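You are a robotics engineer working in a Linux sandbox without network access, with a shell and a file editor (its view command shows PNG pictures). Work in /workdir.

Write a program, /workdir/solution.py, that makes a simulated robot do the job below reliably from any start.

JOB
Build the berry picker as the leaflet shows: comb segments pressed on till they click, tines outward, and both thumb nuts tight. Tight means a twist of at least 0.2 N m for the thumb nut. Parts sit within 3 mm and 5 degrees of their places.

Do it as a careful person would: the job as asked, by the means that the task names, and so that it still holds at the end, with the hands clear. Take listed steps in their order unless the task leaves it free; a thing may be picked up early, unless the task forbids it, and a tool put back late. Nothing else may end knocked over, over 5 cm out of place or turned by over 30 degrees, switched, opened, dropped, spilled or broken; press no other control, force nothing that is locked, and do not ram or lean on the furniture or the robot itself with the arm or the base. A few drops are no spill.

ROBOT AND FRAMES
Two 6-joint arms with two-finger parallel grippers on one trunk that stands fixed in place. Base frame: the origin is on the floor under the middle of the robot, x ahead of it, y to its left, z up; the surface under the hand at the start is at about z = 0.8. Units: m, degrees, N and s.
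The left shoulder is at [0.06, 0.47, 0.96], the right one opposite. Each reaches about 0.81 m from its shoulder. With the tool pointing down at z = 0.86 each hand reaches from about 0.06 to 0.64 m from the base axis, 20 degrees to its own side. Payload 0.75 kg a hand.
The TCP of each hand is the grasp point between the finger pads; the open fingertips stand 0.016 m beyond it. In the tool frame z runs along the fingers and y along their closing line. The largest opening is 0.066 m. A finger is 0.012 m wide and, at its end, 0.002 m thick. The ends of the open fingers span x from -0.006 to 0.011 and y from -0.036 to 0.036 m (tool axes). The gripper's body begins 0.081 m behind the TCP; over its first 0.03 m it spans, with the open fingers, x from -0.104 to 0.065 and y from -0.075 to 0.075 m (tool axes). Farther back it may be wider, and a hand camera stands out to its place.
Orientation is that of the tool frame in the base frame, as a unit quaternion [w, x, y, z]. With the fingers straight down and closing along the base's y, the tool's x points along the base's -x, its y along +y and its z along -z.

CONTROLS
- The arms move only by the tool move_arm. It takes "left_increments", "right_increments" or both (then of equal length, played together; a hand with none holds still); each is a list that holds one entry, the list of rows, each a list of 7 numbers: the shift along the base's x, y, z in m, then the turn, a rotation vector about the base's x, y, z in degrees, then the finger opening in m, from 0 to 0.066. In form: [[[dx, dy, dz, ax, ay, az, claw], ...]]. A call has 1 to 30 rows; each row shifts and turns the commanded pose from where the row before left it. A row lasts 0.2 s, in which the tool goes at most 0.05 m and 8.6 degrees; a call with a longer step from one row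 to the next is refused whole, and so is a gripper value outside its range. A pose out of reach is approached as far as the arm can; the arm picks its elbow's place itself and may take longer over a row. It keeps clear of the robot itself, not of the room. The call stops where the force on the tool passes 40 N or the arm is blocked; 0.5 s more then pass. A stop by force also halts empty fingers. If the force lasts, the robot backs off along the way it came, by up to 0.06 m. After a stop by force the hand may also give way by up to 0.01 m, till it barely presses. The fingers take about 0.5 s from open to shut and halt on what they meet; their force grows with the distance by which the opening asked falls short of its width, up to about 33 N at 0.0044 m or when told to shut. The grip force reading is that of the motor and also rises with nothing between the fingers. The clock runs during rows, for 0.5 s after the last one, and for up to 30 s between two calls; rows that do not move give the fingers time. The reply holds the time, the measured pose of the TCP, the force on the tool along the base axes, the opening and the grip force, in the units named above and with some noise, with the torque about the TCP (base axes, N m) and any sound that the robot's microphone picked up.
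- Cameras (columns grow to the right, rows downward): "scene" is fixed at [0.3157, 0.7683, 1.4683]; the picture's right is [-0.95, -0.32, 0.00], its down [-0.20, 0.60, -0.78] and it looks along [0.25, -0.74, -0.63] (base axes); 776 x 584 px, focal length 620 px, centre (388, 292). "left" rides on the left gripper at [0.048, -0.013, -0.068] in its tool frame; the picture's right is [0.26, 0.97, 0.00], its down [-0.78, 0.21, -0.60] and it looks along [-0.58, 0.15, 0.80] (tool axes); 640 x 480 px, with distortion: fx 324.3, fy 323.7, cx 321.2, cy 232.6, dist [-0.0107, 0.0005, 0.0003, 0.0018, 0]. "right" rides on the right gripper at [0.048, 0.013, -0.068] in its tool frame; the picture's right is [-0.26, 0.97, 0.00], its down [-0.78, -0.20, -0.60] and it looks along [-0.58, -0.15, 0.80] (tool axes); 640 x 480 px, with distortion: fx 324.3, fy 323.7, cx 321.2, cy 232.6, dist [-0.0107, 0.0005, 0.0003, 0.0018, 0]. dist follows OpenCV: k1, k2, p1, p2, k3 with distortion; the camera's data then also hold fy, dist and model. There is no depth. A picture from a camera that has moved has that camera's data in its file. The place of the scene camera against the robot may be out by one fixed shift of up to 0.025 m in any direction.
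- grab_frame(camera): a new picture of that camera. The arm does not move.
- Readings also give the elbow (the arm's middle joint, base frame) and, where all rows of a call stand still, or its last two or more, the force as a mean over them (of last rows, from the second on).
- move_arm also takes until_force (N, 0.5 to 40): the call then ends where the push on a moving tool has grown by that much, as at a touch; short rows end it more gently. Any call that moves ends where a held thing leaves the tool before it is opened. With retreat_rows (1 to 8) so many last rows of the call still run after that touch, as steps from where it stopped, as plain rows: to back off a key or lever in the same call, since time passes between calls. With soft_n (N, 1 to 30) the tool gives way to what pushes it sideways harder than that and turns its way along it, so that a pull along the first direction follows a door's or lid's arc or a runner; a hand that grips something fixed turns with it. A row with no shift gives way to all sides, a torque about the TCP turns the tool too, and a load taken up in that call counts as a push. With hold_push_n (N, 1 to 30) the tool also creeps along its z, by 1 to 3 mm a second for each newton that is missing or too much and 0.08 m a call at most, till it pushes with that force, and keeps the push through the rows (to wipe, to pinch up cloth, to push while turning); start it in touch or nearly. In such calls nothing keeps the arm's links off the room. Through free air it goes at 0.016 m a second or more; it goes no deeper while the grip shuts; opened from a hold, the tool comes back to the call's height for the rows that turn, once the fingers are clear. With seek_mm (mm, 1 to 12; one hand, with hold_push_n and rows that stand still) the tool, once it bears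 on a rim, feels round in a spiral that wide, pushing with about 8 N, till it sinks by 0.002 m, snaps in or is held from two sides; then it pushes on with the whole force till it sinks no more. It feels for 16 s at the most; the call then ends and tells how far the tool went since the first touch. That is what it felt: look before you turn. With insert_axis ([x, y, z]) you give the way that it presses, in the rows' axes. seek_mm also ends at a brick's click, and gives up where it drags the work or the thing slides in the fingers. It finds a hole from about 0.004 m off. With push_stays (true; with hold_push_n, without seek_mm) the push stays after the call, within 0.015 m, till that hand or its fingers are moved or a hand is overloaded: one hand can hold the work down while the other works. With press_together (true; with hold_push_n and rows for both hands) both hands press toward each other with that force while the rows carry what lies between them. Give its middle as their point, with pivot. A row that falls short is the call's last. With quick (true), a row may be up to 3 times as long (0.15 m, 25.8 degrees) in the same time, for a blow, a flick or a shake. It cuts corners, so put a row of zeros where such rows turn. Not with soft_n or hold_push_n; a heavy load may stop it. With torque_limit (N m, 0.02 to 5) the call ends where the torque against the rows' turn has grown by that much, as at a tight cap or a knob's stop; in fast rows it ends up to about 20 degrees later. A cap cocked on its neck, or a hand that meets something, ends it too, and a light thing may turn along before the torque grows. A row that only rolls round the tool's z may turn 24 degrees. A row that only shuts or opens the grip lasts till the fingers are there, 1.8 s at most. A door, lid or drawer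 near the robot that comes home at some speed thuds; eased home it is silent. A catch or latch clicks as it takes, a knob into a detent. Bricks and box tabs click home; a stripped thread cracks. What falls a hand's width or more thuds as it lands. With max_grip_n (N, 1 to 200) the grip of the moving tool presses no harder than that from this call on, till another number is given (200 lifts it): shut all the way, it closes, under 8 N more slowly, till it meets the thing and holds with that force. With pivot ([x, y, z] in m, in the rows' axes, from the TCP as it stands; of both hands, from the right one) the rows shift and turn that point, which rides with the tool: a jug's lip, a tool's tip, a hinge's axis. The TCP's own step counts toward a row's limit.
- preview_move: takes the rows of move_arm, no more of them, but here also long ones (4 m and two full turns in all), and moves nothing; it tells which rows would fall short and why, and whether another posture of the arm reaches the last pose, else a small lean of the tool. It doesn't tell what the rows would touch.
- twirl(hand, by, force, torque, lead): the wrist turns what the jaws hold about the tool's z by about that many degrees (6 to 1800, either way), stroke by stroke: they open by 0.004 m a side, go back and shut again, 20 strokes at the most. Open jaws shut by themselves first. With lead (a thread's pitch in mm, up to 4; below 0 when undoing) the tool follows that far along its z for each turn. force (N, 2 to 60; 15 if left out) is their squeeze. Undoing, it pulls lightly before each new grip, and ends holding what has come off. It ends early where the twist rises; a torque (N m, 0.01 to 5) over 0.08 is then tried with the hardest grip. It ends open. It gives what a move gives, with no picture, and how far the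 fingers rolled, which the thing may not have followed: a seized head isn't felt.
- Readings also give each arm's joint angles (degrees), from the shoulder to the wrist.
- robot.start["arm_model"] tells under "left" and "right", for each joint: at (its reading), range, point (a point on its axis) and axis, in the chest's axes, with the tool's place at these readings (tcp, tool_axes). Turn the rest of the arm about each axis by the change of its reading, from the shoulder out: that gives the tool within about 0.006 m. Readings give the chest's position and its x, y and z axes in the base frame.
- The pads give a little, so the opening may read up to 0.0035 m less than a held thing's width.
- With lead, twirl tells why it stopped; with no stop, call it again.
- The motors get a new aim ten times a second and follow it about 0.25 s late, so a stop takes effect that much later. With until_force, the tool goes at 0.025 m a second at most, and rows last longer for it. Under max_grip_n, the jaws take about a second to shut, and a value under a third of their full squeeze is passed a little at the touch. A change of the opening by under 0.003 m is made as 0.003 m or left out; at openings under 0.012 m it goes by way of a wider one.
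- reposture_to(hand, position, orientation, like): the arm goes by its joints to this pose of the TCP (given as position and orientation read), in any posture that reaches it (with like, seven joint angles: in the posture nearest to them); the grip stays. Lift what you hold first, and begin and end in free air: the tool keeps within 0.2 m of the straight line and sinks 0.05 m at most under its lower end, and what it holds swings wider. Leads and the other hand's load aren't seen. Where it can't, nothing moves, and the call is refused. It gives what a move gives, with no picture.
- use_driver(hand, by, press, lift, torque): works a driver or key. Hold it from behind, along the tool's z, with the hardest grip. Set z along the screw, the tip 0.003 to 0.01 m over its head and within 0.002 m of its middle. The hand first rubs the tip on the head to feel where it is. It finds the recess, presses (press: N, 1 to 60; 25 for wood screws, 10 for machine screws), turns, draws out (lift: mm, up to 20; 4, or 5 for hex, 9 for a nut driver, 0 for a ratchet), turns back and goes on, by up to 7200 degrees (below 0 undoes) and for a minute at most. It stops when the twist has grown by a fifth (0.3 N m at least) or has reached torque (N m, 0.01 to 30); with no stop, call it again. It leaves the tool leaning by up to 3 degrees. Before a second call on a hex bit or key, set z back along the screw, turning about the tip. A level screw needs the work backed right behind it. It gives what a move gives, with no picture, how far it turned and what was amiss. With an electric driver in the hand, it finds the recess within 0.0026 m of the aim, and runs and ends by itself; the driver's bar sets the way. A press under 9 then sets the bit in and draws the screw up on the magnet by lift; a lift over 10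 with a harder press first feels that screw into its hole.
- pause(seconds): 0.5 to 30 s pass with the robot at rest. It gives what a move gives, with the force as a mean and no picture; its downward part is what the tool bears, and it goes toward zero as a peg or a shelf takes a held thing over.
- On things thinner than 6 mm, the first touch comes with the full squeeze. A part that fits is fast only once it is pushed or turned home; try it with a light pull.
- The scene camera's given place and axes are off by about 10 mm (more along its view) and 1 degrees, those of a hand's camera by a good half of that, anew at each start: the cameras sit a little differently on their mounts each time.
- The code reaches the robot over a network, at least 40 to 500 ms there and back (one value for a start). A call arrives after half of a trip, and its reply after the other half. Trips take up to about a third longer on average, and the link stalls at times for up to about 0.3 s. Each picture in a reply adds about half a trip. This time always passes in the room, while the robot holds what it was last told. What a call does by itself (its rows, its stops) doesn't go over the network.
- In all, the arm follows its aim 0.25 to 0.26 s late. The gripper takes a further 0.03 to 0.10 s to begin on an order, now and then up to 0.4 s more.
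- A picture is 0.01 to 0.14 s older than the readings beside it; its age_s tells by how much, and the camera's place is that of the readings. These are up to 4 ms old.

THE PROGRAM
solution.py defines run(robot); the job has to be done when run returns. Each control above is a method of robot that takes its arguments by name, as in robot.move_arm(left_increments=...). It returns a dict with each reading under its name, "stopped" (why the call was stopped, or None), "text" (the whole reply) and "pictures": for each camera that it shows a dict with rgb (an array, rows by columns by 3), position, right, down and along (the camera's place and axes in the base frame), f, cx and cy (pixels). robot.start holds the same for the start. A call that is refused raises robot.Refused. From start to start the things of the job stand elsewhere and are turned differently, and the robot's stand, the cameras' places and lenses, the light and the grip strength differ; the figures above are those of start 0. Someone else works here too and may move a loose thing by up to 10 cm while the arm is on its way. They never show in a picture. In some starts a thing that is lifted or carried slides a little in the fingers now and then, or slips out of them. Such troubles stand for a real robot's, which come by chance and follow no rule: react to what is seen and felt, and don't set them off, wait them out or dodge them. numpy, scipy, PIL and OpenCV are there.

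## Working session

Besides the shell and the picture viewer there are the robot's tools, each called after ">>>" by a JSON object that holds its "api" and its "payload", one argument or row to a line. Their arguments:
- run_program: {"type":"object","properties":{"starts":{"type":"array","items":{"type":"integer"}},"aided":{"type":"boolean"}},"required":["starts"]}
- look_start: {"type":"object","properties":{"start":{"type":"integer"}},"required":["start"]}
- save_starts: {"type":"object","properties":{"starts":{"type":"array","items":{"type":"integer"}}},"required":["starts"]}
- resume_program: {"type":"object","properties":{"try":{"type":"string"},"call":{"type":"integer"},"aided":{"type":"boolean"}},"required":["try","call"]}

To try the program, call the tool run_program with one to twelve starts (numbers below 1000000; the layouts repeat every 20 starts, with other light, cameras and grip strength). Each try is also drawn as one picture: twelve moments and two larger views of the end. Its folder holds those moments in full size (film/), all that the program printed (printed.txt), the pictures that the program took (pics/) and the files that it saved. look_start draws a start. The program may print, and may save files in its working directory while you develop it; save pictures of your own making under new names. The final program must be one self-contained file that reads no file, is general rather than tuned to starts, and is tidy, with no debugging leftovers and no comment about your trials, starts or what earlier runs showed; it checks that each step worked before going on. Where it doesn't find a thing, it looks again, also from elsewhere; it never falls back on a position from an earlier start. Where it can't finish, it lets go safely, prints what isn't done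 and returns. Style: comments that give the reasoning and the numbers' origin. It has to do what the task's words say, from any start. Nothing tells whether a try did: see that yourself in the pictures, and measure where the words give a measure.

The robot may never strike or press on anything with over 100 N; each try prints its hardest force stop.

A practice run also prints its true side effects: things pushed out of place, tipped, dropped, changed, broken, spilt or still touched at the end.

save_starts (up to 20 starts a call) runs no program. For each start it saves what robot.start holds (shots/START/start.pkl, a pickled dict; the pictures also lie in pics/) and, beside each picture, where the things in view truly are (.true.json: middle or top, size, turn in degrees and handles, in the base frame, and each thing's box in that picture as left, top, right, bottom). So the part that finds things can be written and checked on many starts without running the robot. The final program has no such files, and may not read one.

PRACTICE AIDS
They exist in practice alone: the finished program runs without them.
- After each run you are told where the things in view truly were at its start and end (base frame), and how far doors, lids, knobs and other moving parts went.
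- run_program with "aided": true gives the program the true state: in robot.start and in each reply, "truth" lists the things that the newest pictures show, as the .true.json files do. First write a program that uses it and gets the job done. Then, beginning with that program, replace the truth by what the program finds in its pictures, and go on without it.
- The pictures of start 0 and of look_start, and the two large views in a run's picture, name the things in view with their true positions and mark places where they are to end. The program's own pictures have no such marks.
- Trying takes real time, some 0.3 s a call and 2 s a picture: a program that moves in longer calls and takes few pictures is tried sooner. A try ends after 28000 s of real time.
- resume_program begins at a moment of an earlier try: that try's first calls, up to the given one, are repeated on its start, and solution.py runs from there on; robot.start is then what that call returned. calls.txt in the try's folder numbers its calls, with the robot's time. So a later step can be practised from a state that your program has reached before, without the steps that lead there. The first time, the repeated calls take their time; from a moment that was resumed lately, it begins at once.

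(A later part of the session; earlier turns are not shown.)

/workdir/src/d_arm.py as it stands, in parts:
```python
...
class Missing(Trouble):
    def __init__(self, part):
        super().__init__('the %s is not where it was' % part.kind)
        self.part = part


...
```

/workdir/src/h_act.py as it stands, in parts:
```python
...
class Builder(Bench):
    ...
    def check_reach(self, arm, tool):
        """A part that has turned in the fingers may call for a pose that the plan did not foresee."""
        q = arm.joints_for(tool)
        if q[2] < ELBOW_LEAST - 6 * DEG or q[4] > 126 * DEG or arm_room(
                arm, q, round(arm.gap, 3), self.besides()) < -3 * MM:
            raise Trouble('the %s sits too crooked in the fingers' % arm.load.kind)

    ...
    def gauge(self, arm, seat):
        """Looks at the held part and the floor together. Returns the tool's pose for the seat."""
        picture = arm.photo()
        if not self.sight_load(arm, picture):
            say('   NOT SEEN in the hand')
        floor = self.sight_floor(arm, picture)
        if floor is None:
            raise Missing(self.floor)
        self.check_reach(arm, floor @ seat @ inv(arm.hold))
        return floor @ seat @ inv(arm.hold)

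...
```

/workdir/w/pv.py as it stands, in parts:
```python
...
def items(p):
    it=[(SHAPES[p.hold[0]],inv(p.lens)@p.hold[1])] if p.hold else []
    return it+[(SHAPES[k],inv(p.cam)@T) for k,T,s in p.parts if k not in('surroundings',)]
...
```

>>> {"api": "run_program", "payload": {
  "starts": [40,41,42,43,44,45,47,48,52,53,54,55],
  "aided": true
}}

```text
start 40: the program ran to its end; ended at 1516 s after 898 calls; force stops 0; side effects: none; picture: runs/028_start40/film.png
truly, at the start (base frame, m): clamp bar middle [0.485, -0.265, 0.829], turned -90.0 degrees; picker side middle [0.555, 0.285, 0.852], turned -90.0 degrees; picker side middle [0.555, 0.225, 0.852], turned -90.0 degrees; picker back middle [0.605, -0.245, 0.852], turned -90.0 degrees; berry gate middle [0.555, -0.245, 0.847], turned -90.0 degrees; handle plate middle [0.376, -0.284, 0.84], turned -143.0 degrees; comb segment middle [0.368, 0.363, 0.824], turned 119.0 degrees; comb segment middle [0.375, -0.053, 0.824], turned -13.0 degrees; comb segment middle [0.403, 0.235, 0.824], turned 78.0 degrees; comb segment middle [0.464, 0.13, 0.824], turned -113.0 degrees; comb segment middle [0.347, 0.122, 0.824], turned 78.0 degrees; thumb nut middle [0.295, -0.163, 0.823], turned -102.0 degrees; thumb nut middle [0.521, -0.095, 0.823], turned -1.0 degrees; picker floor middle [0.475, 0.005, 0.862], turned -90.0 degrees; picker work board middle [0.495, 0.005, 0.807], turned -90.0 degrees; back wall block middle [0.58, -0.245, 0.824], turned -90.0 degrees
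truly, at the end (base frame, m): clamp bar middle [0.422, 0.004, 0.839], turned -90.0 degrees; picker side middle [0.474, -0.059, 0.856], turned -90.0 degrees; picker side middle [0.476, 0.065, 0.856], turned -91.0 degrees; berry gate middle [0.445, 0.006, 0.86], turned -91.0 degrees; handle plate middle [0.487, 0.003, 0.912], turned 89.0 degrees; comb segment middle [0.382, -0.04, 0.834], turned -91.0 degrees; comb segment middle [0.383, -0.004, 0.834], turned -91.0 degrees; comb segment middle [0.383, 0.05, 0.834], turned -91.0 degrees; comb segment middle [0.383, 0.032, 0.834], turned -91.0 degrees; comb segment middle [0.382, -0.022, 0.834], turned -91.0 degrees; comb segment middle [0.383, 0.014, 0.834], turned -91.0 degrees; thumb nut middle [0.488, 0.065, 0.903], turned 70.0 degrees; thumb nut middle [0.486, -0.058, 0.903], turned -84.0 degrees; grow bag rim middle [0.479, 0.586, 0.993]; open grow bag middle [0.479, 0.586, 0.876], turned -90.0 degrees
, 0.1, 10.0, 1, 0), ('side', 0.1, -62.0, 10.0, 1, 0), ('side', -0.1, 62.0, 10.0, 0, 0), ('back', 60.0, 1.0, 10.0, -180, 0), ('gate', -30.0, 2.5, 19.0, 0, 0), ('lid', 12.0, 0.2, 71.0, -180, 0), ('comb', -53.4, -8.6, 10.0, 0, 0), ('comb', -54.3, 45.4, 10.0, 0, 0), ('comb', -54.0, 27.4, 10.0, 0, 0), ('comb', -54.0, -26.6, 10.0, 0, 0), ('comb', -53.7, 9.4, 10.0, 0, 1), ('nut', 11.9, 62.2, 80.0, 161, 0), ('nut', 12.1, -60.8, 80.0, 7, 0)]
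CHECKPOINT 896 tight 09:32:01 cpu 167 t 1144.9 1509.3
ALL DONE

start 41: the program ran to its end; ended at 764 s after 341 calls; force stops 0; side effects: none; picture: runs/028_start41/film.png
truly, at the start (base frame, m): clamp bar middle [0.485, -0.365, 0.829], turned -90.0 degrees; picker side middle [0.555, 0.185, 0.852], turned -90.0 degrees; picker side middle [0.555, 0.125, 0.852], turned -90.0 degrees; picker back middle [0.605, -0.345, 0.852], turned -90.0 degrees; berry gate middle [0.555, -0.345, 0.847], turned -90.0 degrees; handle plate middle [0.385, -0.375, 0.84], turned -90.0 degrees; comb segment middle [0.395, 0.257, 0.824], turned -90.0 degrees; comb segment middle [0.395, 0.209, 0.824], turned -90.0 degrees; comb segment middle [0.344, -0.07, 0.824], turned -108.0 degrees; comb segment middle [0.488, 0.05, 0.824], turned 174.0 degrees; comb segment middle [0.397, 0.117, 0.824], turned 6.0 degrees; comb segment middle [0.395, 0.017, 0.824], turned -90.0 degrees; thumb nut middle [0.325, -0.188, 0.823], turned -140.0 degrees; thumb nut middle [0.356, -0.134, 0.823], turned 16.0 degrees; picker floor middle [0.475, -0.095, 0.862], turned -90.0 degrees; picker work board middle [0.495, -0.095, 0.807], turned -90.0 degrees
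truly, at the end (base frame, m): clamp bar middle [0.485, -0.365, 0.829], turned -90.0 degrees; picker side middle [0.555, 0.185, 0.852], turned -90.0 degrees; picker side middle [0.555, 0.125, 0.852], turned -90.0 degrees; picker back middle [0.605, -0.345, 0.852], turned -90.0 degrees; berry gate middle [0.555, -0.345, 0.847], turned -90.0 degrees; handle plate middle [0.385, -0.375, 0.84], turned -90.0 degrees; comb segment middle [0.35, 0.025, 0.824], turned 90.0 degrees; comb segment middle [0.381, -0.104, 0.835], turned -90.0 degrees; comb segment middle [0.381, -0.05, 0.834], turned -90.0 degrees; comb segment middle [0.381, -0.122, 0.834], turned -90.0 degrees; comb segment middle [0.381, -0.086, 0.834], turned -90.0 degrees; comb segment middle [0.381, -0.068, 0.834], turned -90.0 degrees; thumb nut middle [0.325, -0.188, 0.823], turned -140.0 degrees; thumb nut middle [0.39, -0.198, 0.823], turned 70.0 degrees; grow bag rim middle [0.479, 0.486, 0.993]; open grow bag middle [0.479, 0.486, 0.876], turned -90.0 degrees
130.0, -250.0, 37.0, -90.0, 0), ('gate', 80.0, -250.0, 32.0, -90.0, 0), ('lid', -90.0, -280.0, 25.0, -90.0, 0), ('comb', -125.0, 120.0, 9.0, 90.0, 0), ('comb', -94.0, -9.0, 20.0, -90.0, 1), ('comb', -94.0, 45.0, 19.0, -90.0, 0), ('comb', -94.0, -27.0, 19.0, -90.0, 0), ('comb', -94.0, 9.0, 19.0, -90.0, 0), ('comb', -94.0, 27.0, 19.0, -90.0, 0), ('nut', -150.0, -93.0, 8.0, -140.0, 0), ('nut', -85.0, -103.0, 8.0, 70.0, 0)]
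CHECKPOINT 339 trouble 08:41:24 cpu 119 t 722.5 735.7
END too many troubles

start 42: the program ran to its end; ended at 1329 s after 628 calls; force stops 0; side effects: none; picture: runs/028_start42/film.png
truly, at the start (base frame, m): clamp bar middle [0.435, -0.315, 0.829], turned -90.0 degrees; picker side middle [0.505, 0.235, 0.852], turned -90.0 degrees; picker side middle [0.505, 0.175, 0.852], turned -90.0 degrees; picker back middle [0.555, -0.295, 0.852], turned -90.0 degrees; berry gate middle [0.505, -0.295, 0.847], turned -90.0 degrees; handle plate middle [0.314, -0.358, 0.84], turned -156.0 degrees; comb segment middle [0.397, 0.311, 0.824], turned 80.0 degrees; comb segment middle [0.501, 0.104, 0.824], turned 58.0 degrees; comb segment middle [0.345, 0.211, 0.824], turned -90.0 degrees; comb segment middle [0.288, 0.166, 0.824], turned -84.0 degrees; comb segment middle [0.345, 0.115, 0.824], turned -90.0 degrees; comb segment middle [0.288, -0.161, 0.824], turned -89.0 degrees; thumb nut middle [0.282, -0.089, 0.823], turned -2.0 degrees; thumb nut middle [0.25, 0.032, 0.823], turned -71.0 degrees; picker floor middle [0.425, -0.045, 0.862], turned -90.0 degrees; back wall block middle [0.53, -0.295, 0.824], turned -90.0 degrees
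truly, at the end (base frame, m): clamp bar middle [0.369, -0.045, 0.839], turned -89.0 degrees; picker side middle [0.424, -0.105, 0.856], turned -90.0 degrees; picker side middle [0.423, 0.017, 0.856], turned -89.0 degrees; picker back middle [0.482, -0.043, 0.856], turned -90.0 degrees; berry gate middle [0.393, -0.045, 0.86], turned 90.0 degrees; handle plate middle [0.386, -0.224, 0.84], turned 70.0 degrees; comb segment middle [0.331, -0.072, 0.834], turned -89.0 degrees; comb segment middle [0.331, -0.09, 0.834], turned -89.0 degrees; comb segment middle [0.331, -0.036, 0.834], turned -89.0 degrees; comb segment middle [0.33, 0.0, 0.834], turned -89.0 degrees; comb segment middle [0.331, -0.054, 0.834], turned -89.0 degrees; comb segment middle [0.331, -0.018, 0.834], turned -89.0 degrees; thumb nut middle [0.282, -0.209, 0.823], turned 88.0 degrees; thumb nut middle [0.25, 0.032, 0.823], turned -71.0 degrees; grow bag rim middle [0.429, 0.536, 0.993]; open grow bag middle [0.429, 0.536, 0.876], turned -90.0 degrees
  [pic 179 call 620]
   fit held lid 0.62 n141 [-0.1 -0.1 -0.3 -0.1  0.2  0.1]
   put down [ 0.61 -1.63  2.14  0.02  0.11  0.23]

start 43: the program ran to its end; ended at 1450 s after 644 calls; force stops 0; side effects: none; picture: runs/028_start43/film.png
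truly, at the start (base frame, m): clamp bar middle [0.435, -0.315, 0.829], turned -90.0 degrees; picker side middle [0.505, 0.235, 0.852], turned -90.0 degrees; picker side middle [0.505, 0.175, 0.852], turned -90.0 degrees; picker back middle [0.555, -0.295, 0.852], turned -90.0 degrees; berry gate middle [0.505, -0.295, 0.847], turned -90.0 degrees; handle plate middle [0.319, -0.319, 0.84], turned -54.0 degrees; comb segment middle [0.285, 0.296, 0.824], turned -101.0 degrees; comb segment middle [0.331, -0.007, 0.824], turned 9.0 degrees; comb segment middle [0.345, 0.211, 0.824], turned -90.0 degrees; comb segment middle [0.4, 0.305, 0.824], turned -73.0 degrees; comb segment middle [0.472, 0.082, 0.824], turned 77.0 degrees; comb segment middle [0.286, -0.175, 0.824], turned 82.0 degrees; thumb nut middle [0.452, -0.166, 0.823], turned -62.0 degrees; thumb nut middle [0.278, 0.022, 0.823], turned 128.0 degrees; picker floor middle [0.425, -0.045, 0.862], turned -90.0 degrees; side wall block middle [0.515, 0.205, 0.824], turned 0.0 degrees
truly, at the end (base frame, m): clamp bar middle [0.37, -0.044, 0.839], turned -90.0 degrees; picker side middle [0.424, 0.018, 0.856], turned -90.0 degrees; picker side middle [0.424, -0.106, 0.856], turned -90.0 degrees; picker back middle [0.483, -0.044, 0.856], turned -90.0 degrees; berry gate middle [0.394, -0.045, 0.86], turned 90.0 degrees; handle plate middle [0.355, -0.225, 0.84], turned -70.0 degrees; comb segment middle [0.331, -0.072, 0.834], turned -90.0 degrees; comb segment middle [0.331, 0.0, 0.834], turned -90.0 degrees; comb segment middle [0.331, -0.036, 0.834], turned -90.0 degrees; comb segment middle [0.332, -0.09, 0.834], turned -90.0 degrees; comb segment middle [0.331, -0.054, 0.834], turned -90.0 degrees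; comb segment middle [0.331, -0.018, 0.834], turned -90.0 degrees; thumb nut middle [0.452, -0.166, 0.823], turned -62.0 degrees; thumb nut middle [0.266, 0.058, 0.823], turned 119.0 degrees; grow bag rim middle [0.429, 0.536, 0.993]; open grow bag middle [0.429, 0.536, 0.876], turned -90.0 degrees
  [pic 182 call 636]
   fit held lid 0.56 n186 [ 0.2  0.4 -0.1  0.6 -0.   0.1]
   put down [-0.48  0.33  1.54 -0.01  0.01 -0.25]

start 44: the program ran to its end; ended at 699 s after 365 calls; force stops 0; side effects: none; picture: runs/028_start44/film.png
truly, at the start (base frame, m): clamp bar middle [0.426, -0.256, 0.829], turned 78.0 degrees; picker side middle [0.505, 0.235, 0.852], turned -90.0 degrees; picker side middle [0.505, 0.175, 0.852], turned -90.0 degrees; picker back middle [0.555, -0.295, 0.852], turned -90.0 degrees; berry gate middle [0.505, -0.295, 0.847], turned -90.0 degrees; handle plate middle [0.335, -0.325, 0.84], turned -90.0 degrees; comb segment middle [0.386, 0.304, 0.824], turned -79.0 degrees; comb segment middle [0.345, 0.259, 0.824], turned -90.0 degrees; comb segment middle [0.495, 0.066, 0.824], turned 98.0 degrees; comb segment middle [0.254, 0.27, 0.824], turned -173.0 degrees; comb segment middle [0.345, 0.115, 0.824], turned -90.0 degrees; comb segment middle [0.38, 0.069, 0.824], turned 78.0 degrees; thumb nut middle [0.317, 0.022, 0.823], turned -180.0 degrees; thumb nut middle [0.247, -0.21, 0.823], turned 138.0 degrees; picker floor middle [0.425, -0.045, 0.862], turned -90.0 degrees; picker work board middle [0.445, -0.045, 0.807], turned -90.0 degrees
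truly, at the end (base frame, m): clamp bar middle [0.345, -0.221, 0.829], turned -26.0 degrees; picker side middle [0.505, 0.235, 0.852], turned -90.0 degrees; picker side middle [0.505, 0.175, 0.852], turned -90.0 degrees; picker back middle [0.555, -0.295, 0.852], turned -90.0 degrees; berry gate middle [0.505, -0.295, 0.847], turned -90.0 degrees; handle plate middle [0.335, -0.325, 0.84], turned -90.0 degrees; comb segment middle [0.33, -0.088, 0.835], turned -90.0 degrees; comb segment middle [0.33, -0.052, 0.834], turned -90.0 degrees; comb segment middle [0.33, -0.07, 0.834], turned -90.0 degrees; comb segment middle [0.33, -0.016, 0.834], turned -90.0 degrees; comb segment middle [0.33, 0.002, 0.834], turned -90.0 degrees; comb segment middle [0.33, -0.034, 0.834], turned -90.0 degrees; thumb nut middle [0.28, 0.058, 0.823], turned 171.0 degrees; thumb nut middle [0.247, -0.21, 0.823], turned 138.0 degrees; grow bag rim middle [0.429, 0.536, 0.993]; open grow bag middle [0.429, 0.536, 0.876], turned -90.0 degrees
80.0, -250.0, 32.0, -90.0, 0), ('lid', -90.0, -280.0, 25.0, -90.0, 0), ('comb', -95.0, -43.0, 20.0, -90.0, 1), ('comb', -95.0, -7.0, 19.0, -90.0, 0), ('comb', -95.0, -25.0, 19.0, -90.0, 0), ('comb', -95.0, 29.0, 19.0, -90.0, 0), ('comb', -95.0, 47.0, 19.0, -90.0, 0), ('comb', -95.0, 11.0, 19.0, -90.0, 0), ('nut', -145.0, 103.0, 8.0, 171.0, 0), ('nut', -178.0, -165.0, 8.0, 138.0, 0), ('floor', -2.0, 3.0, 47.0, -90.0, 0)]
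CHECKPOINT 362 trouble 08:40:56 cpu 112 t 639.5 689.3
END too many troubles

start 45: the program ran to its end; ended at 1263 s after 502 calls; force stops 0; side effects: none; picture: runs/028_start45/film.png
truly, at the start (base frame, m): clamp bar middle [0.526, -0.411, 0.829], turned 117.0 degrees; picker side middle [0.605, 0.185, 0.852], turned -90.0 degrees; picker side middle [0.605, 0.125, 0.852], turned -90.0 degrees; picker back middle [0.655, -0.345, 0.852], turned -90.0 degrees; berry gate middle [0.605, -0.345, 0.847], turned -90.0 degrees; handle plate middle [0.395, -0.295, 0.84], turned 94.0 degrees; comb segment middle [0.462, 0.308, 0.809], turned -87.0 degrees; comb segment middle [0.414, 0.109, 0.824], turned -90.0 degrees; comb segment middle [0.361, 0.253, 0.824], turned -29.0 degrees; comb segment middle [0.37, -0.086, 0.824], turned -25.0 degrees; comb segment middle [0.506, 0.209, 0.824], turned -165.0 degrees; comb segment middle [0.445, 0.017, 0.824], turned -90.0 degrees; thumb nut middle [0.51, -0.252, 0.823], turned 137.0 degrees; thumb nut middle [0.524, 0.049, 0.823], turned 77.0 degrees; picker floor middle [0.525, -0.095, 0.862], turned -90.0 degrees; picker work board middle [0.545, -0.095, 0.807], turned -90.0 degrees
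truly, at the end (base frame, m): clamp bar middle [0.473, -0.095, 0.839], turned -89.0 degrees; picker side middle [0.526, -0.033, 0.856], turned -89.0 degrees; picker side middle [0.528, -0.156, 0.856], turned -89.0 degrees; picker back middle [0.655, -0.345, 0.852], turned -90.0 degrees; berry gate middle [0.605, -0.345, 0.847], turned -90.0 degrees; handle plate middle [0.395, -0.295, 0.84], turned 94.0 degrees; comb segment middle [0.435, -0.14, 0.834], turned -90.0 degrees; comb segment middle [0.434, -0.068, 0.834], turned -90.0 degrees; comb segment middle [0.434, -0.104, 0.834], turned -90.0 degrees; comb segment middle [0.434, -0.05, 0.834], turned -90.0 degrees; comb segment middle [0.434, -0.086, 0.834], turned -90.0 degrees; comb segment middle [0.435, -0.122, 0.834], turned -90.0 degrees; thumb nut middle [0.51, -0.252, 0.823], turned 137.0 degrees; thumb nut middle [0.524, 0.049, 0.823], turned 77.0 degrees; grow bag rim middle [0.529, 0.486, 0.993]; open grow bag middle [0.529, 0.486, 0.876], turned -90.0 degrees
130.0, -250.0, 37.0, -90.0, 0), ('gate', 80.0, -250.0, 32.0, -90.0, 0), ('lid', -130.0, -200.0, 25.0, 94.0, 0), ('comb', -90.0, -45.0, 19.0, -90.0, 0), ('comb', -91.0, 27.0, 19.0, -90.0, 0), ('comb', -91.0, -9.0, 19.0, -90.0, 0), ('comb', -91.0, 45.0, 19.0, -90.0, 0), ('comb', -91.0, 9.0, 19.0, -90.0, 0), ('comb', -90.0, -27.0, 19.0, -90.0, 0), ('nut', -15.0, -157.0, 8.0, 137.0, 0), ('nut', -1.0, 144.0, 8.0, 77.0, 0)]
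CHECKPOINT 500 trouble 08:58:10 cpu 133 t 1227.0 1243.5
END too many troubles

start 47: the program ran to its end; ended at 640 s after 318 calls; force stops 0; side effects: none; picture: runs/028_start47/film.png
truly, at the start (base frame, m): clamp bar middle [0.444, -0.353, 0.822], turned -104.0 degrees; picker side middle [0.505, 0.285, 0.852], turned -90.0 degrees; picker side middle [0.505, 0.225, 0.852], turned -90.0 degrees; picker back middle [0.555, -0.245, 0.852], turned -90.0 degrees; berry gate middle [0.505, -0.245, 0.847], turned -90.0 degrees; handle plate middle [0.336, -0.295, 0.84], turned 88.0 degrees; comb segment middle [0.38, 0.375, 0.824], turned -113.0 degrees; comb segment middle [0.302, 0.319, 0.824], turned 87.0 degrees; comb segment middle [0.393, 0.252, 0.824], turned 21.0 degrees; comb segment middle [0.477, 0.137, 0.824], turned 48.0 degrees; comb segment middle [0.289, 0.205, 0.824], turned -78.0 degrees; comb segment middle [0.31, 0.114, 0.824], turned -146.0 degrees; thumb nut middle [0.337, -0.187, 0.823], turned 14.0 degrees; thumb nut middle [0.258, 0.012, 0.823], turned -90.0 degrees; picker floor middle [0.425, 0.005, 0.862], turned -90.0 degrees; picker work board middle [0.445, 0.005, 0.807], turned -90.0 degrees
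truly, at the end (base frame, m): clamp bar middle [0.444, -0.353, 0.822], turned -105.0 degrees; picker side middle [0.505, 0.285, 0.852], turned -90.0 degrees; picker side middle [0.505, 0.225, 0.852], turned -90.0 degrees; picker back middle [0.555, -0.245, 0.852], turned -90.0 degrees; berry gate middle [0.505, -0.245, 0.847], turned -90.0 degrees; handle plate middle [0.336, -0.295, 0.84], turned 88.0 degrees; comb segment middle [0.331, -0.039, 0.834], turned -90.0 degrees; comb segment middle [0.332, 0.051, 0.834], turned -90.0 degrees; comb segment middle [0.331, 0.015, 0.834], turned -90.0 degrees; comb segment middle [0.331, -0.003, 0.834], turned -90.0 degrees; comb segment middle [0.332, 0.033, 0.834], turned -90.0 degrees; comb segment middle [0.331, -0.021, 0.834], turned -90.0 degrees; thumb nut middle [0.337, -0.187, 0.823], turned 14.0 degrees; thumb nut middle [0.258, 0.012, 0.823], turned -91.0 degrees; grow bag rim middle [0.429, 0.586, 0.993]; open grow bag middle [0.429, 0.586, 0.876], turned -90.0 degrees
, 130.0, -250.0, 37.0, -90.0, 0), ('gate', 80.0, -250.0, 32.0, -90.0, 0), ('lid', -89.0, -300.0, 25.0, 88.0, 0), ('comb', -94.0, -44.0, 19.0, -90.0, 0), ('comb', -93.0, 46.0, 19.0, -90.0, 0), ('comb', -94.0, 10.0, 19.0, -90.0, 0), ('comb', -94.0, -8.0, 19.0, -90.0, 0), ('comb', -93.0, 28.0, 19.0, -90.0, 0), ('comb', -94.0, -26.0, 19.0, -90.0, 0), ('nut', -88.0, -192.0, 8.0, 14.0, 0), ('nut', -167.0, 7.0, 8.0, -91.0, 0)]
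CHECKPOINT 316 trouble 08:39:17 cpu 113 t 604.5 616.9
END too many troubles

start 48: the program ran to its end; ended at 1479 s after 666 calls; force stops 0; side effects: none; picture: runs/028_start48/film.png
truly, at the start (base frame, m): clamp bar middle [0.425, -0.362, 0.829], turned 78.0 degrees; picker side middle [0.505, 0.235, 0.852], turned -90.0 degrees; picker side middle [0.505, 0.175, 0.852], turned -90.0 degrees; picker back middle [0.555, -0.295, 0.852], turned -90.0 degrees; berry gate middle [0.505, -0.295, 0.847], turned -90.0 degrees; handle plate middle [0.321, -0.363, 0.84], turned -85.0 degrees; comb segment middle [0.344, 0.307, 0.824], turned -90.0 degrees; comb segment middle [0.344, 0.259, 0.824], turned -90.0 degrees; comb segment middle [0.292, 0.044, 0.824], turned 84.0 degrees; comb segment middle [0.302, 0.155, 0.824], turned 130.0 degrees; comb segment middle [0.458, 0.112, 0.824], turned 89.0 degrees; comb segment middle [0.44, 0.07, 0.824], turned -88.0 degrees; thumb nut middle [0.346, -0.217, 0.823], turned -59.0 degrees; thumb nut middle [0.259, -0.199, 0.823], turned 73.0 degrees; picker floor middle [0.425, -0.045, 0.862], turned -90.0 degrees; back wall block middle [0.53, -0.295, 0.824], turned -90.0 degrees
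truly, at the end (base frame, m): clamp bar middle [0.37, -0.038, 0.839], turned -89.0 degrees; picker side middle [0.424, -0.099, 0.856], turned -90.0 degrees; picker side middle [0.422, 0.023, 0.856], turned -87.0 degrees; picker back middle [0.482, -0.036, 0.856], turned -89.0 degrees; berry gate middle [0.394, -0.038, 0.86], turned 91.0 degrees; handle plate middle [0.58, -0.148, 0.84], turned 90.0 degrees; comb segment middle [0.331, -0.085, 0.834], turned -89.0 degrees; comb segment middle [0.331, -0.067, 0.834], turned -89.0 degrees; comb segment middle [0.33, -0.013, 0.834], turned -89.0 degrees; comb segment middle [0.329, 0.005, 0.834], turned -89.0 degrees; comb segment middle [0.33, -0.031, 0.834], turned -89.0 degrees; comb segment middle [0.331, -0.049, 0.834], turned -89.0 degrees; thumb nut middle [0.346, -0.217, 0.823], turned -59.0 degrees; thumb nut middle [0.259, -0.199, 0.823], turned 73.0 degrees; grow bag rim middle [0.429, 0.536, 0.993]; open grow bag middle [0.429, 0.536, 0.876], turned -90.0 degrees
  [pic 185 call 658]
   fit held lid 0.67 n157 [ 0.2 -0.  -0.4  0.   0.1 -0. ]
   put down [-0.22  0.56  1.6   0.19  0.09 -0.14]

start 52: the program ran to its end; ended at 1570 s after 689 calls; force stops 0; side effects: none; picture: runs/028_start52/film.png
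truly, at the start (base frame, m): clamp bar middle [0.477, -0.217, 0.829], turned -77.0 degrees; picker side middle [0.555, 0.235, 0.852], turned -90.0 degrees; picker side middle [0.555, 0.175, 0.852], turned -90.0 degrees; picker back middle [0.605, -0.295, 0.852], turned -90.0 degrees; berry gate middle [0.555, -0.295, 0.847], turned -90.0 degrees; handle plate middle [0.419, -0.421, 0.84], turned -50.0 degrees; comb segment middle [0.542, 0.323, 0.824], turned 115.0 degrees; comb segment middle [0.395, 0.259, 0.824], turned -90.0 degrees; comb segment middle [0.395, 0.211, 0.824], turned -90.0 degrees; comb segment middle [0.343, 0.154, 0.824], turned -60.0 degrees; comb segment middle [0.454, 0.124, 0.824], turned -99.0 degrees; comb segment middle [0.395, 0.067, 0.824], turned -90.0 degrees; thumb nut middle [0.329, -0.139, 0.823], turned -128.0 degrees; thumb nut middle [0.361, -0.013, 0.823], turned 78.0 degrees; picker floor middle [0.475, -0.045, 0.862], turned -90.0 degrees; picker work board middle [0.495, -0.045, 0.807], turned -90.0 degrees
truly, at the end (base frame, m): clamp bar middle [0.418, -0.047, 0.839], turned 91.0 degrees; picker side middle [0.472, 0.017, 0.856], turned -89.0 degrees; picker side middle [0.473, -0.107, 0.856], turned -89.0 degrees; picker back middle [0.532, -0.045, 0.856], turned -89.0 degrees; berry gate middle [0.443, -0.046, 0.86], turned 91.0 degrees; handle plate middle [0.405, -0.253, 0.84], turned -170.0 degrees; comb segment middle [0.38, -0.038, 0.834], turned -89.0 degrees; comb segment middle [0.381, -0.092, 0.834], turned -89.0 degrees; comb segment middle [0.38, -0.02, 0.834], turned -89.0 degrees; comb segment middle [0.38, -0.056, 0.834], turned -89.0 degrees; comb segment middle [0.38, -0.074, 0.834], turned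 -89.0 degrees; comb segment middle [0.379, -0.002, 0.834], turned -89.0 degrees; thumb nut middle [0.329, -0.139, 0.823], turned -128.0 degrees; thumb nut middle [0.392, -0.148, 0.823], turned -129.0 degrees; grow bag rim middle [0.479, 0.536, 0.993]; open grow bag middle [0.479, 0.536, 0.876], turned -90.0 degrees
  [pic 190 call 681]
   fit held lid 0.62 n143 [-0.  -0.1 -0.4  0.1  0.  -0. ]
   put down [-0.97 -1.14  1.54  0.2  -0.04 -0.01]

start 53: the program ran to its end; ended at 837 s after 457 calls; force stops 0; side effects: none; picture: runs/028_start53/film.png
truly, at the start (base frame, m): clamp bar middle [0.419, -0.245, 0.829], turned 93.0 degrees; picker side middle [0.505, 0.335, 0.852], turned -90.0 degrees; picker side middle [0.505, 0.275, 0.852], turned -90.0 degrees; picker back middle [0.555, -0.195, 0.852], turned -90.0 degrees; berry gate middle [0.505, -0.195, 0.847], turned -90.0 degrees; handle plate middle [0.335, -0.225, 0.84], turned -90.0 degrees; comb segment middle [0.303, 0.401, 0.824], turned -3.0 degrees; comb segment middle [0.485, 0.149, 0.824], turned 85.0 degrees; comb segment middle [0.39, 0.316, 0.824], turned -159.0 degrees; comb segment middle [0.287, 0.266, 0.824], turned -104.0 degrees; comb segment middle [0.34, 0.198, 0.824], turned -73.0 degrees; comb segment middle [0.267, 0.109, 0.824], turned 22.0 degrees; thumb nut middle [0.324, 0.136, 0.823], turned 174.0 degrees; thumb nut middle [0.284, -0.081, 0.823], turned -110.0 degrees; picker floor middle [0.425, 0.055, 0.862], turned -90.0 degrees; picker work board middle [0.445, 0.055, 0.807], turned -90.0 degrees
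truly, at the end (base frame, m): clamp bar middle [0.384, 0.043, 0.839], turned 97.0 degrees; picker side middle [0.429, 0.109, 0.856], turned -83.0 degrees; picker side middle [0.45, -0.059, 0.827], turned -83.0 degrees; picker back middle [0.555, -0.195, 0.852], turned -90.0 degrees; berry gate middle [0.505, -0.195, 0.847], turned -90.0 degrees; handle plate middle [0.335, -0.225, 0.84], turned -90.0 degrees; comb segment middle [0.351, -0.007, 0.834], turned -83.0 degrees; comb segment middle [0.349, 0.011, 0.834], turned -83.0 degrees; comb segment middle [0.342, 0.064, 0.834], turned -83.0 degrees; comb segment middle [0.347, 0.029, 0.834], turned -83.0 degrees; comb segment middle [0.34, 0.082, 0.834], turned -83.0 degrees; thumb nut middle [0.324, 0.136, 0.823], turned 174.0 degrees; thumb nut middle [0.284, -0.081, 0.823], turned -110.0 degrees; grow bag rim middle [0.429, 0.636, 0.993]; side wall block middle [0.515, 0.305, 0.824], turned 0.0 degrees; open grow bag middle [0.429, 0.636, 0.876], turned -90.0 degrees
.0, -250.0, 37.0, -90.0, 0), ('gate', 80.0, -250.0, 32.0, -90.0, 0), ('lid', -90.0, -280.0, 25.0, -90.0, 0), ('comb', -74.0, -62.0, 19.0, -83.0, 0), ('comb', -76.0, -44.0, 19.0, -83.0, 0), ('comb', -83.0, 9.0, 19.0, -83.0, 0), ('comb', -78.0, -26.0, 19.0, -83.0, 0), ('comb', -85.0, 27.0, 19.0, -83.0, 0), ('nut', -101.0, 81.0, 8.0, 174.0, 0), ('nut', -141.0, -136.0, 8.0, -110.0, 0), ('floor', 12.0, -6.0, 47.0, -83.0, 0)]
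CHECKPOINT 455 trouble 08:50:24 cpu 113 t 806.2 818.4
END too many troubles

start 54: the program ran to its end; ended at 1332 s after 684 calls; force stops 0; side effects: none; picture: runs/028_start54/film.png
truly, at the start (base frame, m): clamp bar middle [0.472, -0.346, 0.829], turned -85.0 degrees; picker side middle [0.555, 0.135, 0.852], turned -90.0 degrees; picker side middle [0.555, 0.075, 0.852], turned -90.0 degrees; picker back middle [0.605, -0.395, 0.852], turned -90.0 degrees; berry gate middle [0.555, -0.395, 0.847], turned -90.0 degrees; handle plate middle [0.432, -0.523, 0.84], turned 173.0 degrees; comb segment middle [0.454, 0.22, 0.824], turned 125.0 degrees; comb segment middle [0.315, 0.118, 0.824], turned 1.0 degrees; comb segment middle [0.395, 0.111, 0.824], turned -90.0 degrees; comb segment middle [0.445, -0.052, 0.824], turned 91.0 degrees; comb segment middle [0.395, 0.015, 0.824], turned -90.0 degrees; comb segment middle [0.348, -0.171, 0.824], turned -8.0 degrees; thumb nut middle [0.3, -0.254, 0.823], turned -23.0 degrees; thumb nut middle [0.32, -0.385, 0.823], turned -74.0 degrees; picker floor middle [0.475, -0.145, 0.862], turned -90.0 degrees; picker work board middle [0.495, -0.145, 0.807], turned -90.0 degrees
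truly, at the end (base frame, m): clamp bar middle [0.421, -0.143, 0.839], turned -91.0 degrees; picker side middle [0.475, -0.082, 0.856], turned -90.0 degrees; picker side middle [0.474, -0.205, 0.856], turned -91.0 degrees; picker back middle [0.534, -0.144, 0.856], turned -91.0 degrees; berry gate middle [0.444, -0.143, 0.86], turned -91.0 degrees; handle plate middle [0.421, -0.324, 0.84], turned 90.0 degrees; comb segment middle [0.382, -0.188, 0.834], turned -91.0 degrees; comb segment middle [0.382, -0.152, 0.834], turned -91.0 degrees; comb segment middle [0.382, -0.17, 0.834], turned -91.0 degrees; comb segment middle [0.382, -0.116, 0.834], turned -91.0 degrees; comb segment middle [0.382, -0.134, 0.834], turned -91.0 degrees; comb segment middle [0.383, -0.098, 0.834], turned -91.0 degrees; thumb nut middle [0.3, -0.254, 0.823], turned -23.0 degrees; thumb nut middle [0.32, -0.385, 0.823], turned -74.0 degrees; grow bag rim middle [0.479, 0.436, 0.993]; open grow bag middle [0.479, 0.436, 0.876], turned -90.0 degrees
  [pic 190 call 676]
   fit held lid 0.61 n163 [-0.3 -0.1 -0.4 -0.1  0.3 -0.1]
   put down [-0.33  0.61  1.4  -0.01 -0.    0.13]

start 55: the program ran to its end; ended at 868 s after 469 calls; force stops 0; side effects: picker side1 is still touched; picture: runs/028_start55/film.png
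truly, at the start (base frame, m): clamp bar middle [0.515, -0.061, 0.829], turned 10.0 degrees; picker side middle [0.555, 0.335, 0.852], turned -90.0 degrees; picker side middle [0.555, 0.275, 0.852], turned -90.0 degrees; picker back middle [0.605, -0.195, 0.852], turned -90.0 degrees; berry gate middle [0.555, -0.195, 0.847], turned -90.0 degrees; handle plate middle [0.385, -0.225, 0.84], turned -90.0 degrees; comb segment middle [0.412, 0.358, 0.824], turned 81.0 degrees; comb segment middle [0.298, 0.081, 0.824], turned -4.0 degrees; comb segment middle [0.549, 0.398, 0.824], turned 84.0 degrees; comb segment middle [0.394, 0.263, 0.824], turned -90.0 degrees; comb segment middle [0.326, 0.194, 0.824], turned -52.0 degrees; comb segment middle [0.522, 0.194, 0.824], turned 135.0 degrees; thumb nut middle [0.392, -0.119, 0.823], turned 35.0 degrees; thumb nut middle [0.378, -0.043, 0.823], turned 155.0 degrees; picker floor middle [0.475, 0.055, 0.862], turned -90.0 degrees; back wall block middle [0.58, -0.195, 0.824], turned -90.0 degrees
truly, at the end (base frame, m): clamp bar middle [0.393, 0.071, 0.839], turned 73.0 degrees; picker side middle [0.419, 0.19, 0.846], turned -110.0 degrees; picker side middle [0.462, 0.114, 0.856], turned -108.0 degrees; picker back middle [0.605, -0.195, 0.852], turned -90.0 degrees; berry gate middle [0.555, -0.195, 0.847], turned -90.0 degrees; handle plate middle [0.385, -0.225, 0.84], turned -90.0 degrees; comb segment middle [0.364, 0.108, 0.834], turned -107.0 degrees; comb segment middle [0.353, 0.074, 0.834], turned -107.0 degrees; comb segment middle [0.347, 0.057, 0.834], turned -107.0 degrees; comb segment middle [0.369, 0.125, 0.834], turned -107.0 degrees; comb segment middle [0.358, 0.091, 0.834], turned -107.0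 degrees; comb segment middle [0.342, 0.04, 0.834], turned -107.0 degrees; thumb nut middle [0.392, -0.119, 0.823], turned 35.0 degrees; thumb nut middle [0.378, -0.043, 0.823], turned 155.0 degrees; picker floor middle [0.444, 0.055, 0.862], turned -107.0 degrees; picker work board middle [0.495, 0.055, 0.807], turned -90.0 degrees
  File "solution.py", line 1729, in put_down
    raise Trouble('the %s meets something before it is down' % part.kind)
<run_path>.Trouble: the side meets something before it is down
```

```bash
cd /workdir/runs; for s in 40 41 42 43 44 45 47 48 52 53 54 55; do echo "== $s"; grep -h "^carry\|TROUBLE\|DROPPED\|STOPPED\|REFUSED\|SLID\|NOT SEEN\|floor again\|Error" 028_start$s/log.txt | sed -e 's/^carry \([a-z]*\) \(.\)[a-z]* \(.\).*/\1\U\2\3/' -e 's/TROUBLE the /!/' -e 's/NOT SEEN in the hand/NS/' -e 's/is not where it was/missing/' -e 's/sits too crooked in the fingers/crooked/'| cut -c1-130 | tr -s ' ' | uniq -c | sed 's/^ *1 //; s/^ *//' | tr '\n' ';'; echo; done
```

```text
== 40
combLD;SLID;5 combLD;SLID;barRD;sideLD;sideLS;sideRD;backRS;backLD;gateRD;SLID;lidRD;nutRS;nutLD;nutRD;
== 41
nutRO;combRD;combLD;combLS;combRD;combLS;combRD;!comb missing;combRD;combLS;combRD;!comb missing;combLS;combRD;5 TROUBLE no way to bring a comb to its place;
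== 42
nutRO;combLD;combRD;4 combLD;barRD;sideLD;sideLS;sideRD;backRD;gateRD;lidRD;!floor missing;floor again 0.5282436418771407 [-0. -0.01 0.05 -0.22 -0.43 -0.09];lidRD;!floor missing;floor again 0.5004549976969684 [-0.58 0.25 0.05 0. -0.2 0.02];lidRD;!floor missing;floor again 0.49949683492932556 [ 0.16 -0.57 0. -0.11 -0.19 0.01];lidRD;!floor missing;floor again 0.5322605480714556 [-0.13 0.07 -0.12 -0.06 -0.26 0.02];lidRD;!floor missing;floor again 0.5695161289043577 [-0.37 -0.02 0.13 -0.11 0.01 -0.05];lidRD;!floor missing;floor again 0.538081043655152 [ 0.44 0.16 0.15 -0.05 -0.15 0.11];lidRD;!floor missing;
== 43
nutLO;combLD;combRD;3 combLD;combLS;combRD;barRD;sideLD;sideLS;sideRD;backRD;gateRD;SLID;lidRD;STOPPED time_s: 901.3 | stopped in row 4 (right hand): the held thing left the tool; the commanded pose is now the measured one [-;DROPPED lid [-0.11 -0.28 0.09];!lid missing;lidRD;!floor missing;floor again 0.5390457688956817 [ 0.17 0.28 1.15 -0.2 -0.59 0.06];lidRD;!floor missing;floor again 0.49997647962145503 [ 0.06 0.56 1.27 -0.18 -0.41 -0.02];lidRD;!floor missing;floor again 0.5390385692728167 [ 0.14 -0.29 1.24 -0.36 -0.48 0.01];lidRD;!floor missing;floor again 0.5192801951579809 [-0.29 -0.13 1.1 -0.08 -0.53 -0.01];lidRD;!floor missing;floor again 0.5042032459493534 [-0.03 -0.31 1.21 -0.07 -0.34 0.02];lidRD;!floor missing;
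== 44
nutLO;4 combLD;combLS;combRD;combLS;combRD;barRD;SLID;!bar does not go home;barRD;STOPPED time_s: 539.2 | stopped in row 8 (right hand): the held thing left the tool; the commanded pose is now the measured one [3;DROPPED bar [-0.05 -0.14 0.03];!bar missing;barRD;!bar missing;3 TROUBLE no way to bring a bar to its place;barRD;!bar missing;
== 45
combRD;combLS;combRD;combLS;combRD;combLS;combRD;combLS;combRD;combLS;combRD;barRD;sideLS;sideRD;sideLS;sideRD;7 TROUBLE no way to bring a back to its place;
== 47
5 combLD;combLS;combLD;7 TROUBLE no way to bring a bar to its place;
== 48
combLD;combRD;3 combLD;combLS;combRD;barRD;sideLD;sideLS;sideRD;backRD;gateRD;lidRD;!floor missing;floor again 0.4673563492223864 [ 0.45 -0.63 -0.09 -0.33 -0.45 -0.13];lidRD;!floor missing;floor again 0.4260456618061797 [ 0.84 0.02 -0.08 -0.05 -0.95 0.17];lidRD;!floor missing;floor again 0.47649648162734354 [-0.51 -0.04 -0.33 -0.14 -0.69 -0.19];lidRD;!floor missing;floor again 0.49377506904963137 [-0. -0.19 -0.28 -0. -0.9 0.12];lidRD;!floor missing;floor again 0.5014325494775859 [-0.69 0.35 -0.07 -0.25 -0.25 -0.03];lidRD;!floor missing;floor again 0.48065783554333513 [-0.16 -0.02 -0.08 -0.02 -0.25 0.01];lidRD;!floor missing;
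== 52
nutRO;4 combLD;combLS;combRD;combLS;combRD;barRD;sideLD;sideLS;sideRD;backRS;backLD;gateRD;lidRD;!floor missing;floor again 0.5038043270717489 [-1.19 -0.06 1.22 -0.11 0.12 -0.14];lidRD;!floor missing;floor again 0.474310519621195 [ 0.8 0.31 1.24 -0.04 -0.15 -0.04];lidRD;!floor missing;floor again 0.5106430082345979 [-0.21 -0.19 1.21 -0.25 -0.18 -0.01];lidRD;!floor missing;floor again 0.5174197777331746 [ 0.24 -0.02 1.27 -0.25 -0.29 -0.03];lidRD;!floor missing;floor again 0.5467258519694876 [ 0.03 0.04 1.06 -0.24 -0.39 0.01];lidRD;!floor missing;floor again 0.5208518092799506 [-0.26 0.06 1.2 -0.22 -0.33 -0.01];lidRD;!floor missing;
== 53
5 combLD;!comb missing;combLD;combLS;combLD;barRD;2 sideLD;16  NS;!side does not go home;sideRD;!side missing;4 TROUBLE no way to bring a side to its place;
== 54
3 combRD;SLID;combLS;combRD;combLS;combRD;combLS;combRD;barRD;sideLS;sideRD;sideLS;sideRD;backRD;SLID;gateRD;lidRD;!floor missing;floor again 0.5280813599784966 [-0.9 -0.14 0.99 -0.07 -0.43 -0.13];lidRD;!floor missing;floor again 0.49851930920147075 [ 0.22 0.07 0.89 -0. -0.57 -0.05];lidRD;!floor missing;floor again 0.4985451976288862 [ 0.44 -0.39 0.79 -0.06 -0.82 0.02];lidRD;!floor missing;floor again 0.5380234721857788 [-0.03 0.48 0.7 -0.03 -0.77 -0.05];lidRD;!floor missing;floor again 0.561656672841823 [-0.63 -0.24 0.94 -0. -0.43 0.09];lidRD;!floor missing;floor again 0.5152796633558027 [ 0.19 -0.01 0.95 -0.05 -0.52 0.03];lidRD;!floor missing;
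== 55
5 combLD;combLS;combLD;barRD;2 sideLD;!side does not go on;6 !side meets something before it is down;
```

```bash
cd /workdir/runs; cat > ../w/st.py <<'EOF'
import sys,glob,re,collections,numpy as np
np.set_printoptions(precision=2,suppress=True,linewidth=200)
E=collections.defaultdict(list);S=collections.defaultdict(list);I=collections.defaultdict(list);H=collections.defaultdict(list);Fl=collections.defaultdict(list);L=collections.defaultdict(list);P=[]
for f in sorted(sum([glob.glob(f'/workdir/runs/{r}_start*/log.txt') for r in sys.argv[1].split(',')],[])):
    s=f.split('start')[1].split('/')[0];last=None;kind='';push=0
    for l in open(f):
        w=l.replace('[',' ').replace(']',' ').split()
        if not w: continue
        if w[0]=='carry': kind=w[1];ent=[]
        if w[0]=='ENTRY':
            if w[6]==dict(comb='6').get(w[1],'3'): ent.append(w[2])
        if w[0]=='push': push=int(w[1])
        if w[0]=='SEATED':
            S[kind].append(list(map(float,w[2:8])));n=len(ent)-(2 if kind=='side' else 1);E[kind].append('%s:%d'%(s,n) if n else 0)
            if kind=='comb': P.append(push if w[-1]=='True' else -1)
        if w[0]=='INSPECT': I[w[1]].append([float(x.lstrip('n')) for x in w[2:]])
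        if w[:2]==['fit','held']: H[w[2]].append(float(w[3]))
        elif w[:2]==['fit','floor']: Fl[kind].append((float(w[2]),int(w[3][1:])))
        elif w[0]=='fit' and w[1]==kind: L[kind].append(float(w[2]))
print('comb push',sorted(collections.Counter(P).items()))
for k in S:
    print(k,len(S[k]),'retries',[e for e in E[k] if e]);a=np.array(S[k]);print('  seated med',np.median(a,0),'z range',a[:,2].min(),a[:,2].max())
    a=np.array(I[k]);print('  inspect home',np.percentile(a[:,0],[0,10,50]),'gain',np.sort(a[:,1]-a[:,0])[-3:],'n',a[:,2].min(),'| held',np.percentile(H[k],[0,10,50]),'loose',np.percentile(L[k],[0,10,50]),'floor',np.percentile(Fl[k],[0,10,50],axis=0).T.ravel())
EOF
python ../w/st.py 028; grep -h "^found" 028_start*/log.txt | awk '{print $2,$3}' | sort -k1,1 -k2,2n | awk '{if(c[$1]++<4) printf "%s %s; ",$1,$2}'; echo; grep -c "^found" 028_start*/log.txt | tr '\n' ' '; grep -h "ready" 028_start*/log.txt | cut -d' ' -f2,6- | tr '\n' ';'
```

```text
comb push [(12, 55), (16, 16)]
comb 71 retries ['42:1', '45:2', '45:1', '47:1', '48:1', '52:1', '54:1', '55:1']
  seated med [-0.17 -0.13  0.16 -0.24  0.09 -0.07] z range -1.54 2.76
  inspect home [0.3  0.41 0.51] gain [0.13 0.15 0.15] n 84.0 | held [0.3  0.43 0.57] loose [0.08 0.4  0.52] floor [  0.39   0.45   0.54  59.   109.9  325.5 ]
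bar 10 retries ['48:1']
  seated med [ 0.26  0.05  0.49  0.01 -0.22 -0.33] z range -0.29 7.81
  inspect home [0.65 0.65 0.69] gain [0.05 0.1  0.14] n 87.0 | held [0.24 0.56 0.64] loose [0.48 0.54 0.74] floor [  0.34   0.39   0.45 207.   313.8  416.  ]
side 17 retries ['53:6']
  seated med [ 0.29  0.29  0.68 -0.02 -0.17  0.06] z range 0.03 10.18
  inspect home [0.44 0.44 0.56] gain [0.01 0.01 0.07] n 76.0 | held [0.02 0.12 0.51] loose [0.07 0.49 0.62] floor [  0.36   0.38   0.48  83.   227.3  417.5 ]
back 6 retries ['48:1']
  seated med [ 0.    0.68 -0.38  0.38 -0.04 -0.13] z range -1.53 2.13
  inspect home [0.52 0.54 0.62] gain [0.01 0.02 0.04] n 98.0 | held [0.21 0.34 0.55] loose [0.64 0.65 0.7 ] floor [  0.32   0.34   0.4   54.   225.4  482.  ]
gate 6 retries []
  seated med [-0.81  0.15 -0.12 -0.13  0.52 -0.06] z range -3.04 0.33
  inspect home [0.48 0.49 0.62] gain [0.1  0.16 0.23] n 53.0 | held [0.2  0.29 0.63] loose [0.49 0.58 0.69] floor [  0.36   0.37   0.45 301.   404.9  573.5 ]
lid 1 retries []
  seated med [0.75 0.27 0.04 0.2  0.01 0.14] z range 0.04 0.04
  inspect home [0.65 0.65 0.65] gain [0.] n 248.0 | held [0.21 0.51 0.6 ] loose [0.59 0.63 0.69] floor [ 0.    0.    0.54  0.    0.   12.  ]
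nut 2 retries []
  seated med [-0.15  0.13  5.04  0.23  0.28  0.12] z range 4.79 5.3
  inspect home [0.49 0.49 0.51] gain [0.02 0.04 0.04] n 76.0 | held [0.5  0.58 0.63] loose [0.56 0.61 0.65] floor [  0.36   0.37   0.4  100.   112.   735.  ]
back 0.78; back 0.79; back 0.87; back 0.92; bar 0.72; bar 0.98; bar 0.99; bar 0.99; board 0.79; board 0.82; board 0.82; board 0.87; comb 0.66; comb 0.67; comb 0.73; comb 0.74; gate 0.75; gate 0.82; gate 0.82; gate 0.82; lid 0.78; lid 0.84; lid 0.86; lid 0.87; nut 0.95; nut 1.02; nut 1.03; nut 1.04; side 0.70; side 0.77; side 0.79; side 0.81; 
028_start40/log.txt:15 028_start41/log.txt:24 028_start42/log.txt:21 028_start43/log.txt:22 028_start44/log.txt:31 028_start45/log.txt:25 028_start47/log.txt:27 028_start48/log.txt:21 028_start52/log.txt:21 028_start53/log.txt:21 028_start54/log.txt:21 028_start55/log.txt:15 40 58 t 47.2 84.6;40 56 t 47.9 88.1;41 58 t 52.5 95.0;40 57 t 54.9 97.7;41 54 t 48.5 87.8;41 58 t 62.7 110.8;76 62 t 181.4 193.8;40 58 t 52.9 97.2;40 57 t 53.3 96.7;40 57 t 49.4 88.4;41 57 t 49.4 86.9;40 57 t 49.0 90.4;
```

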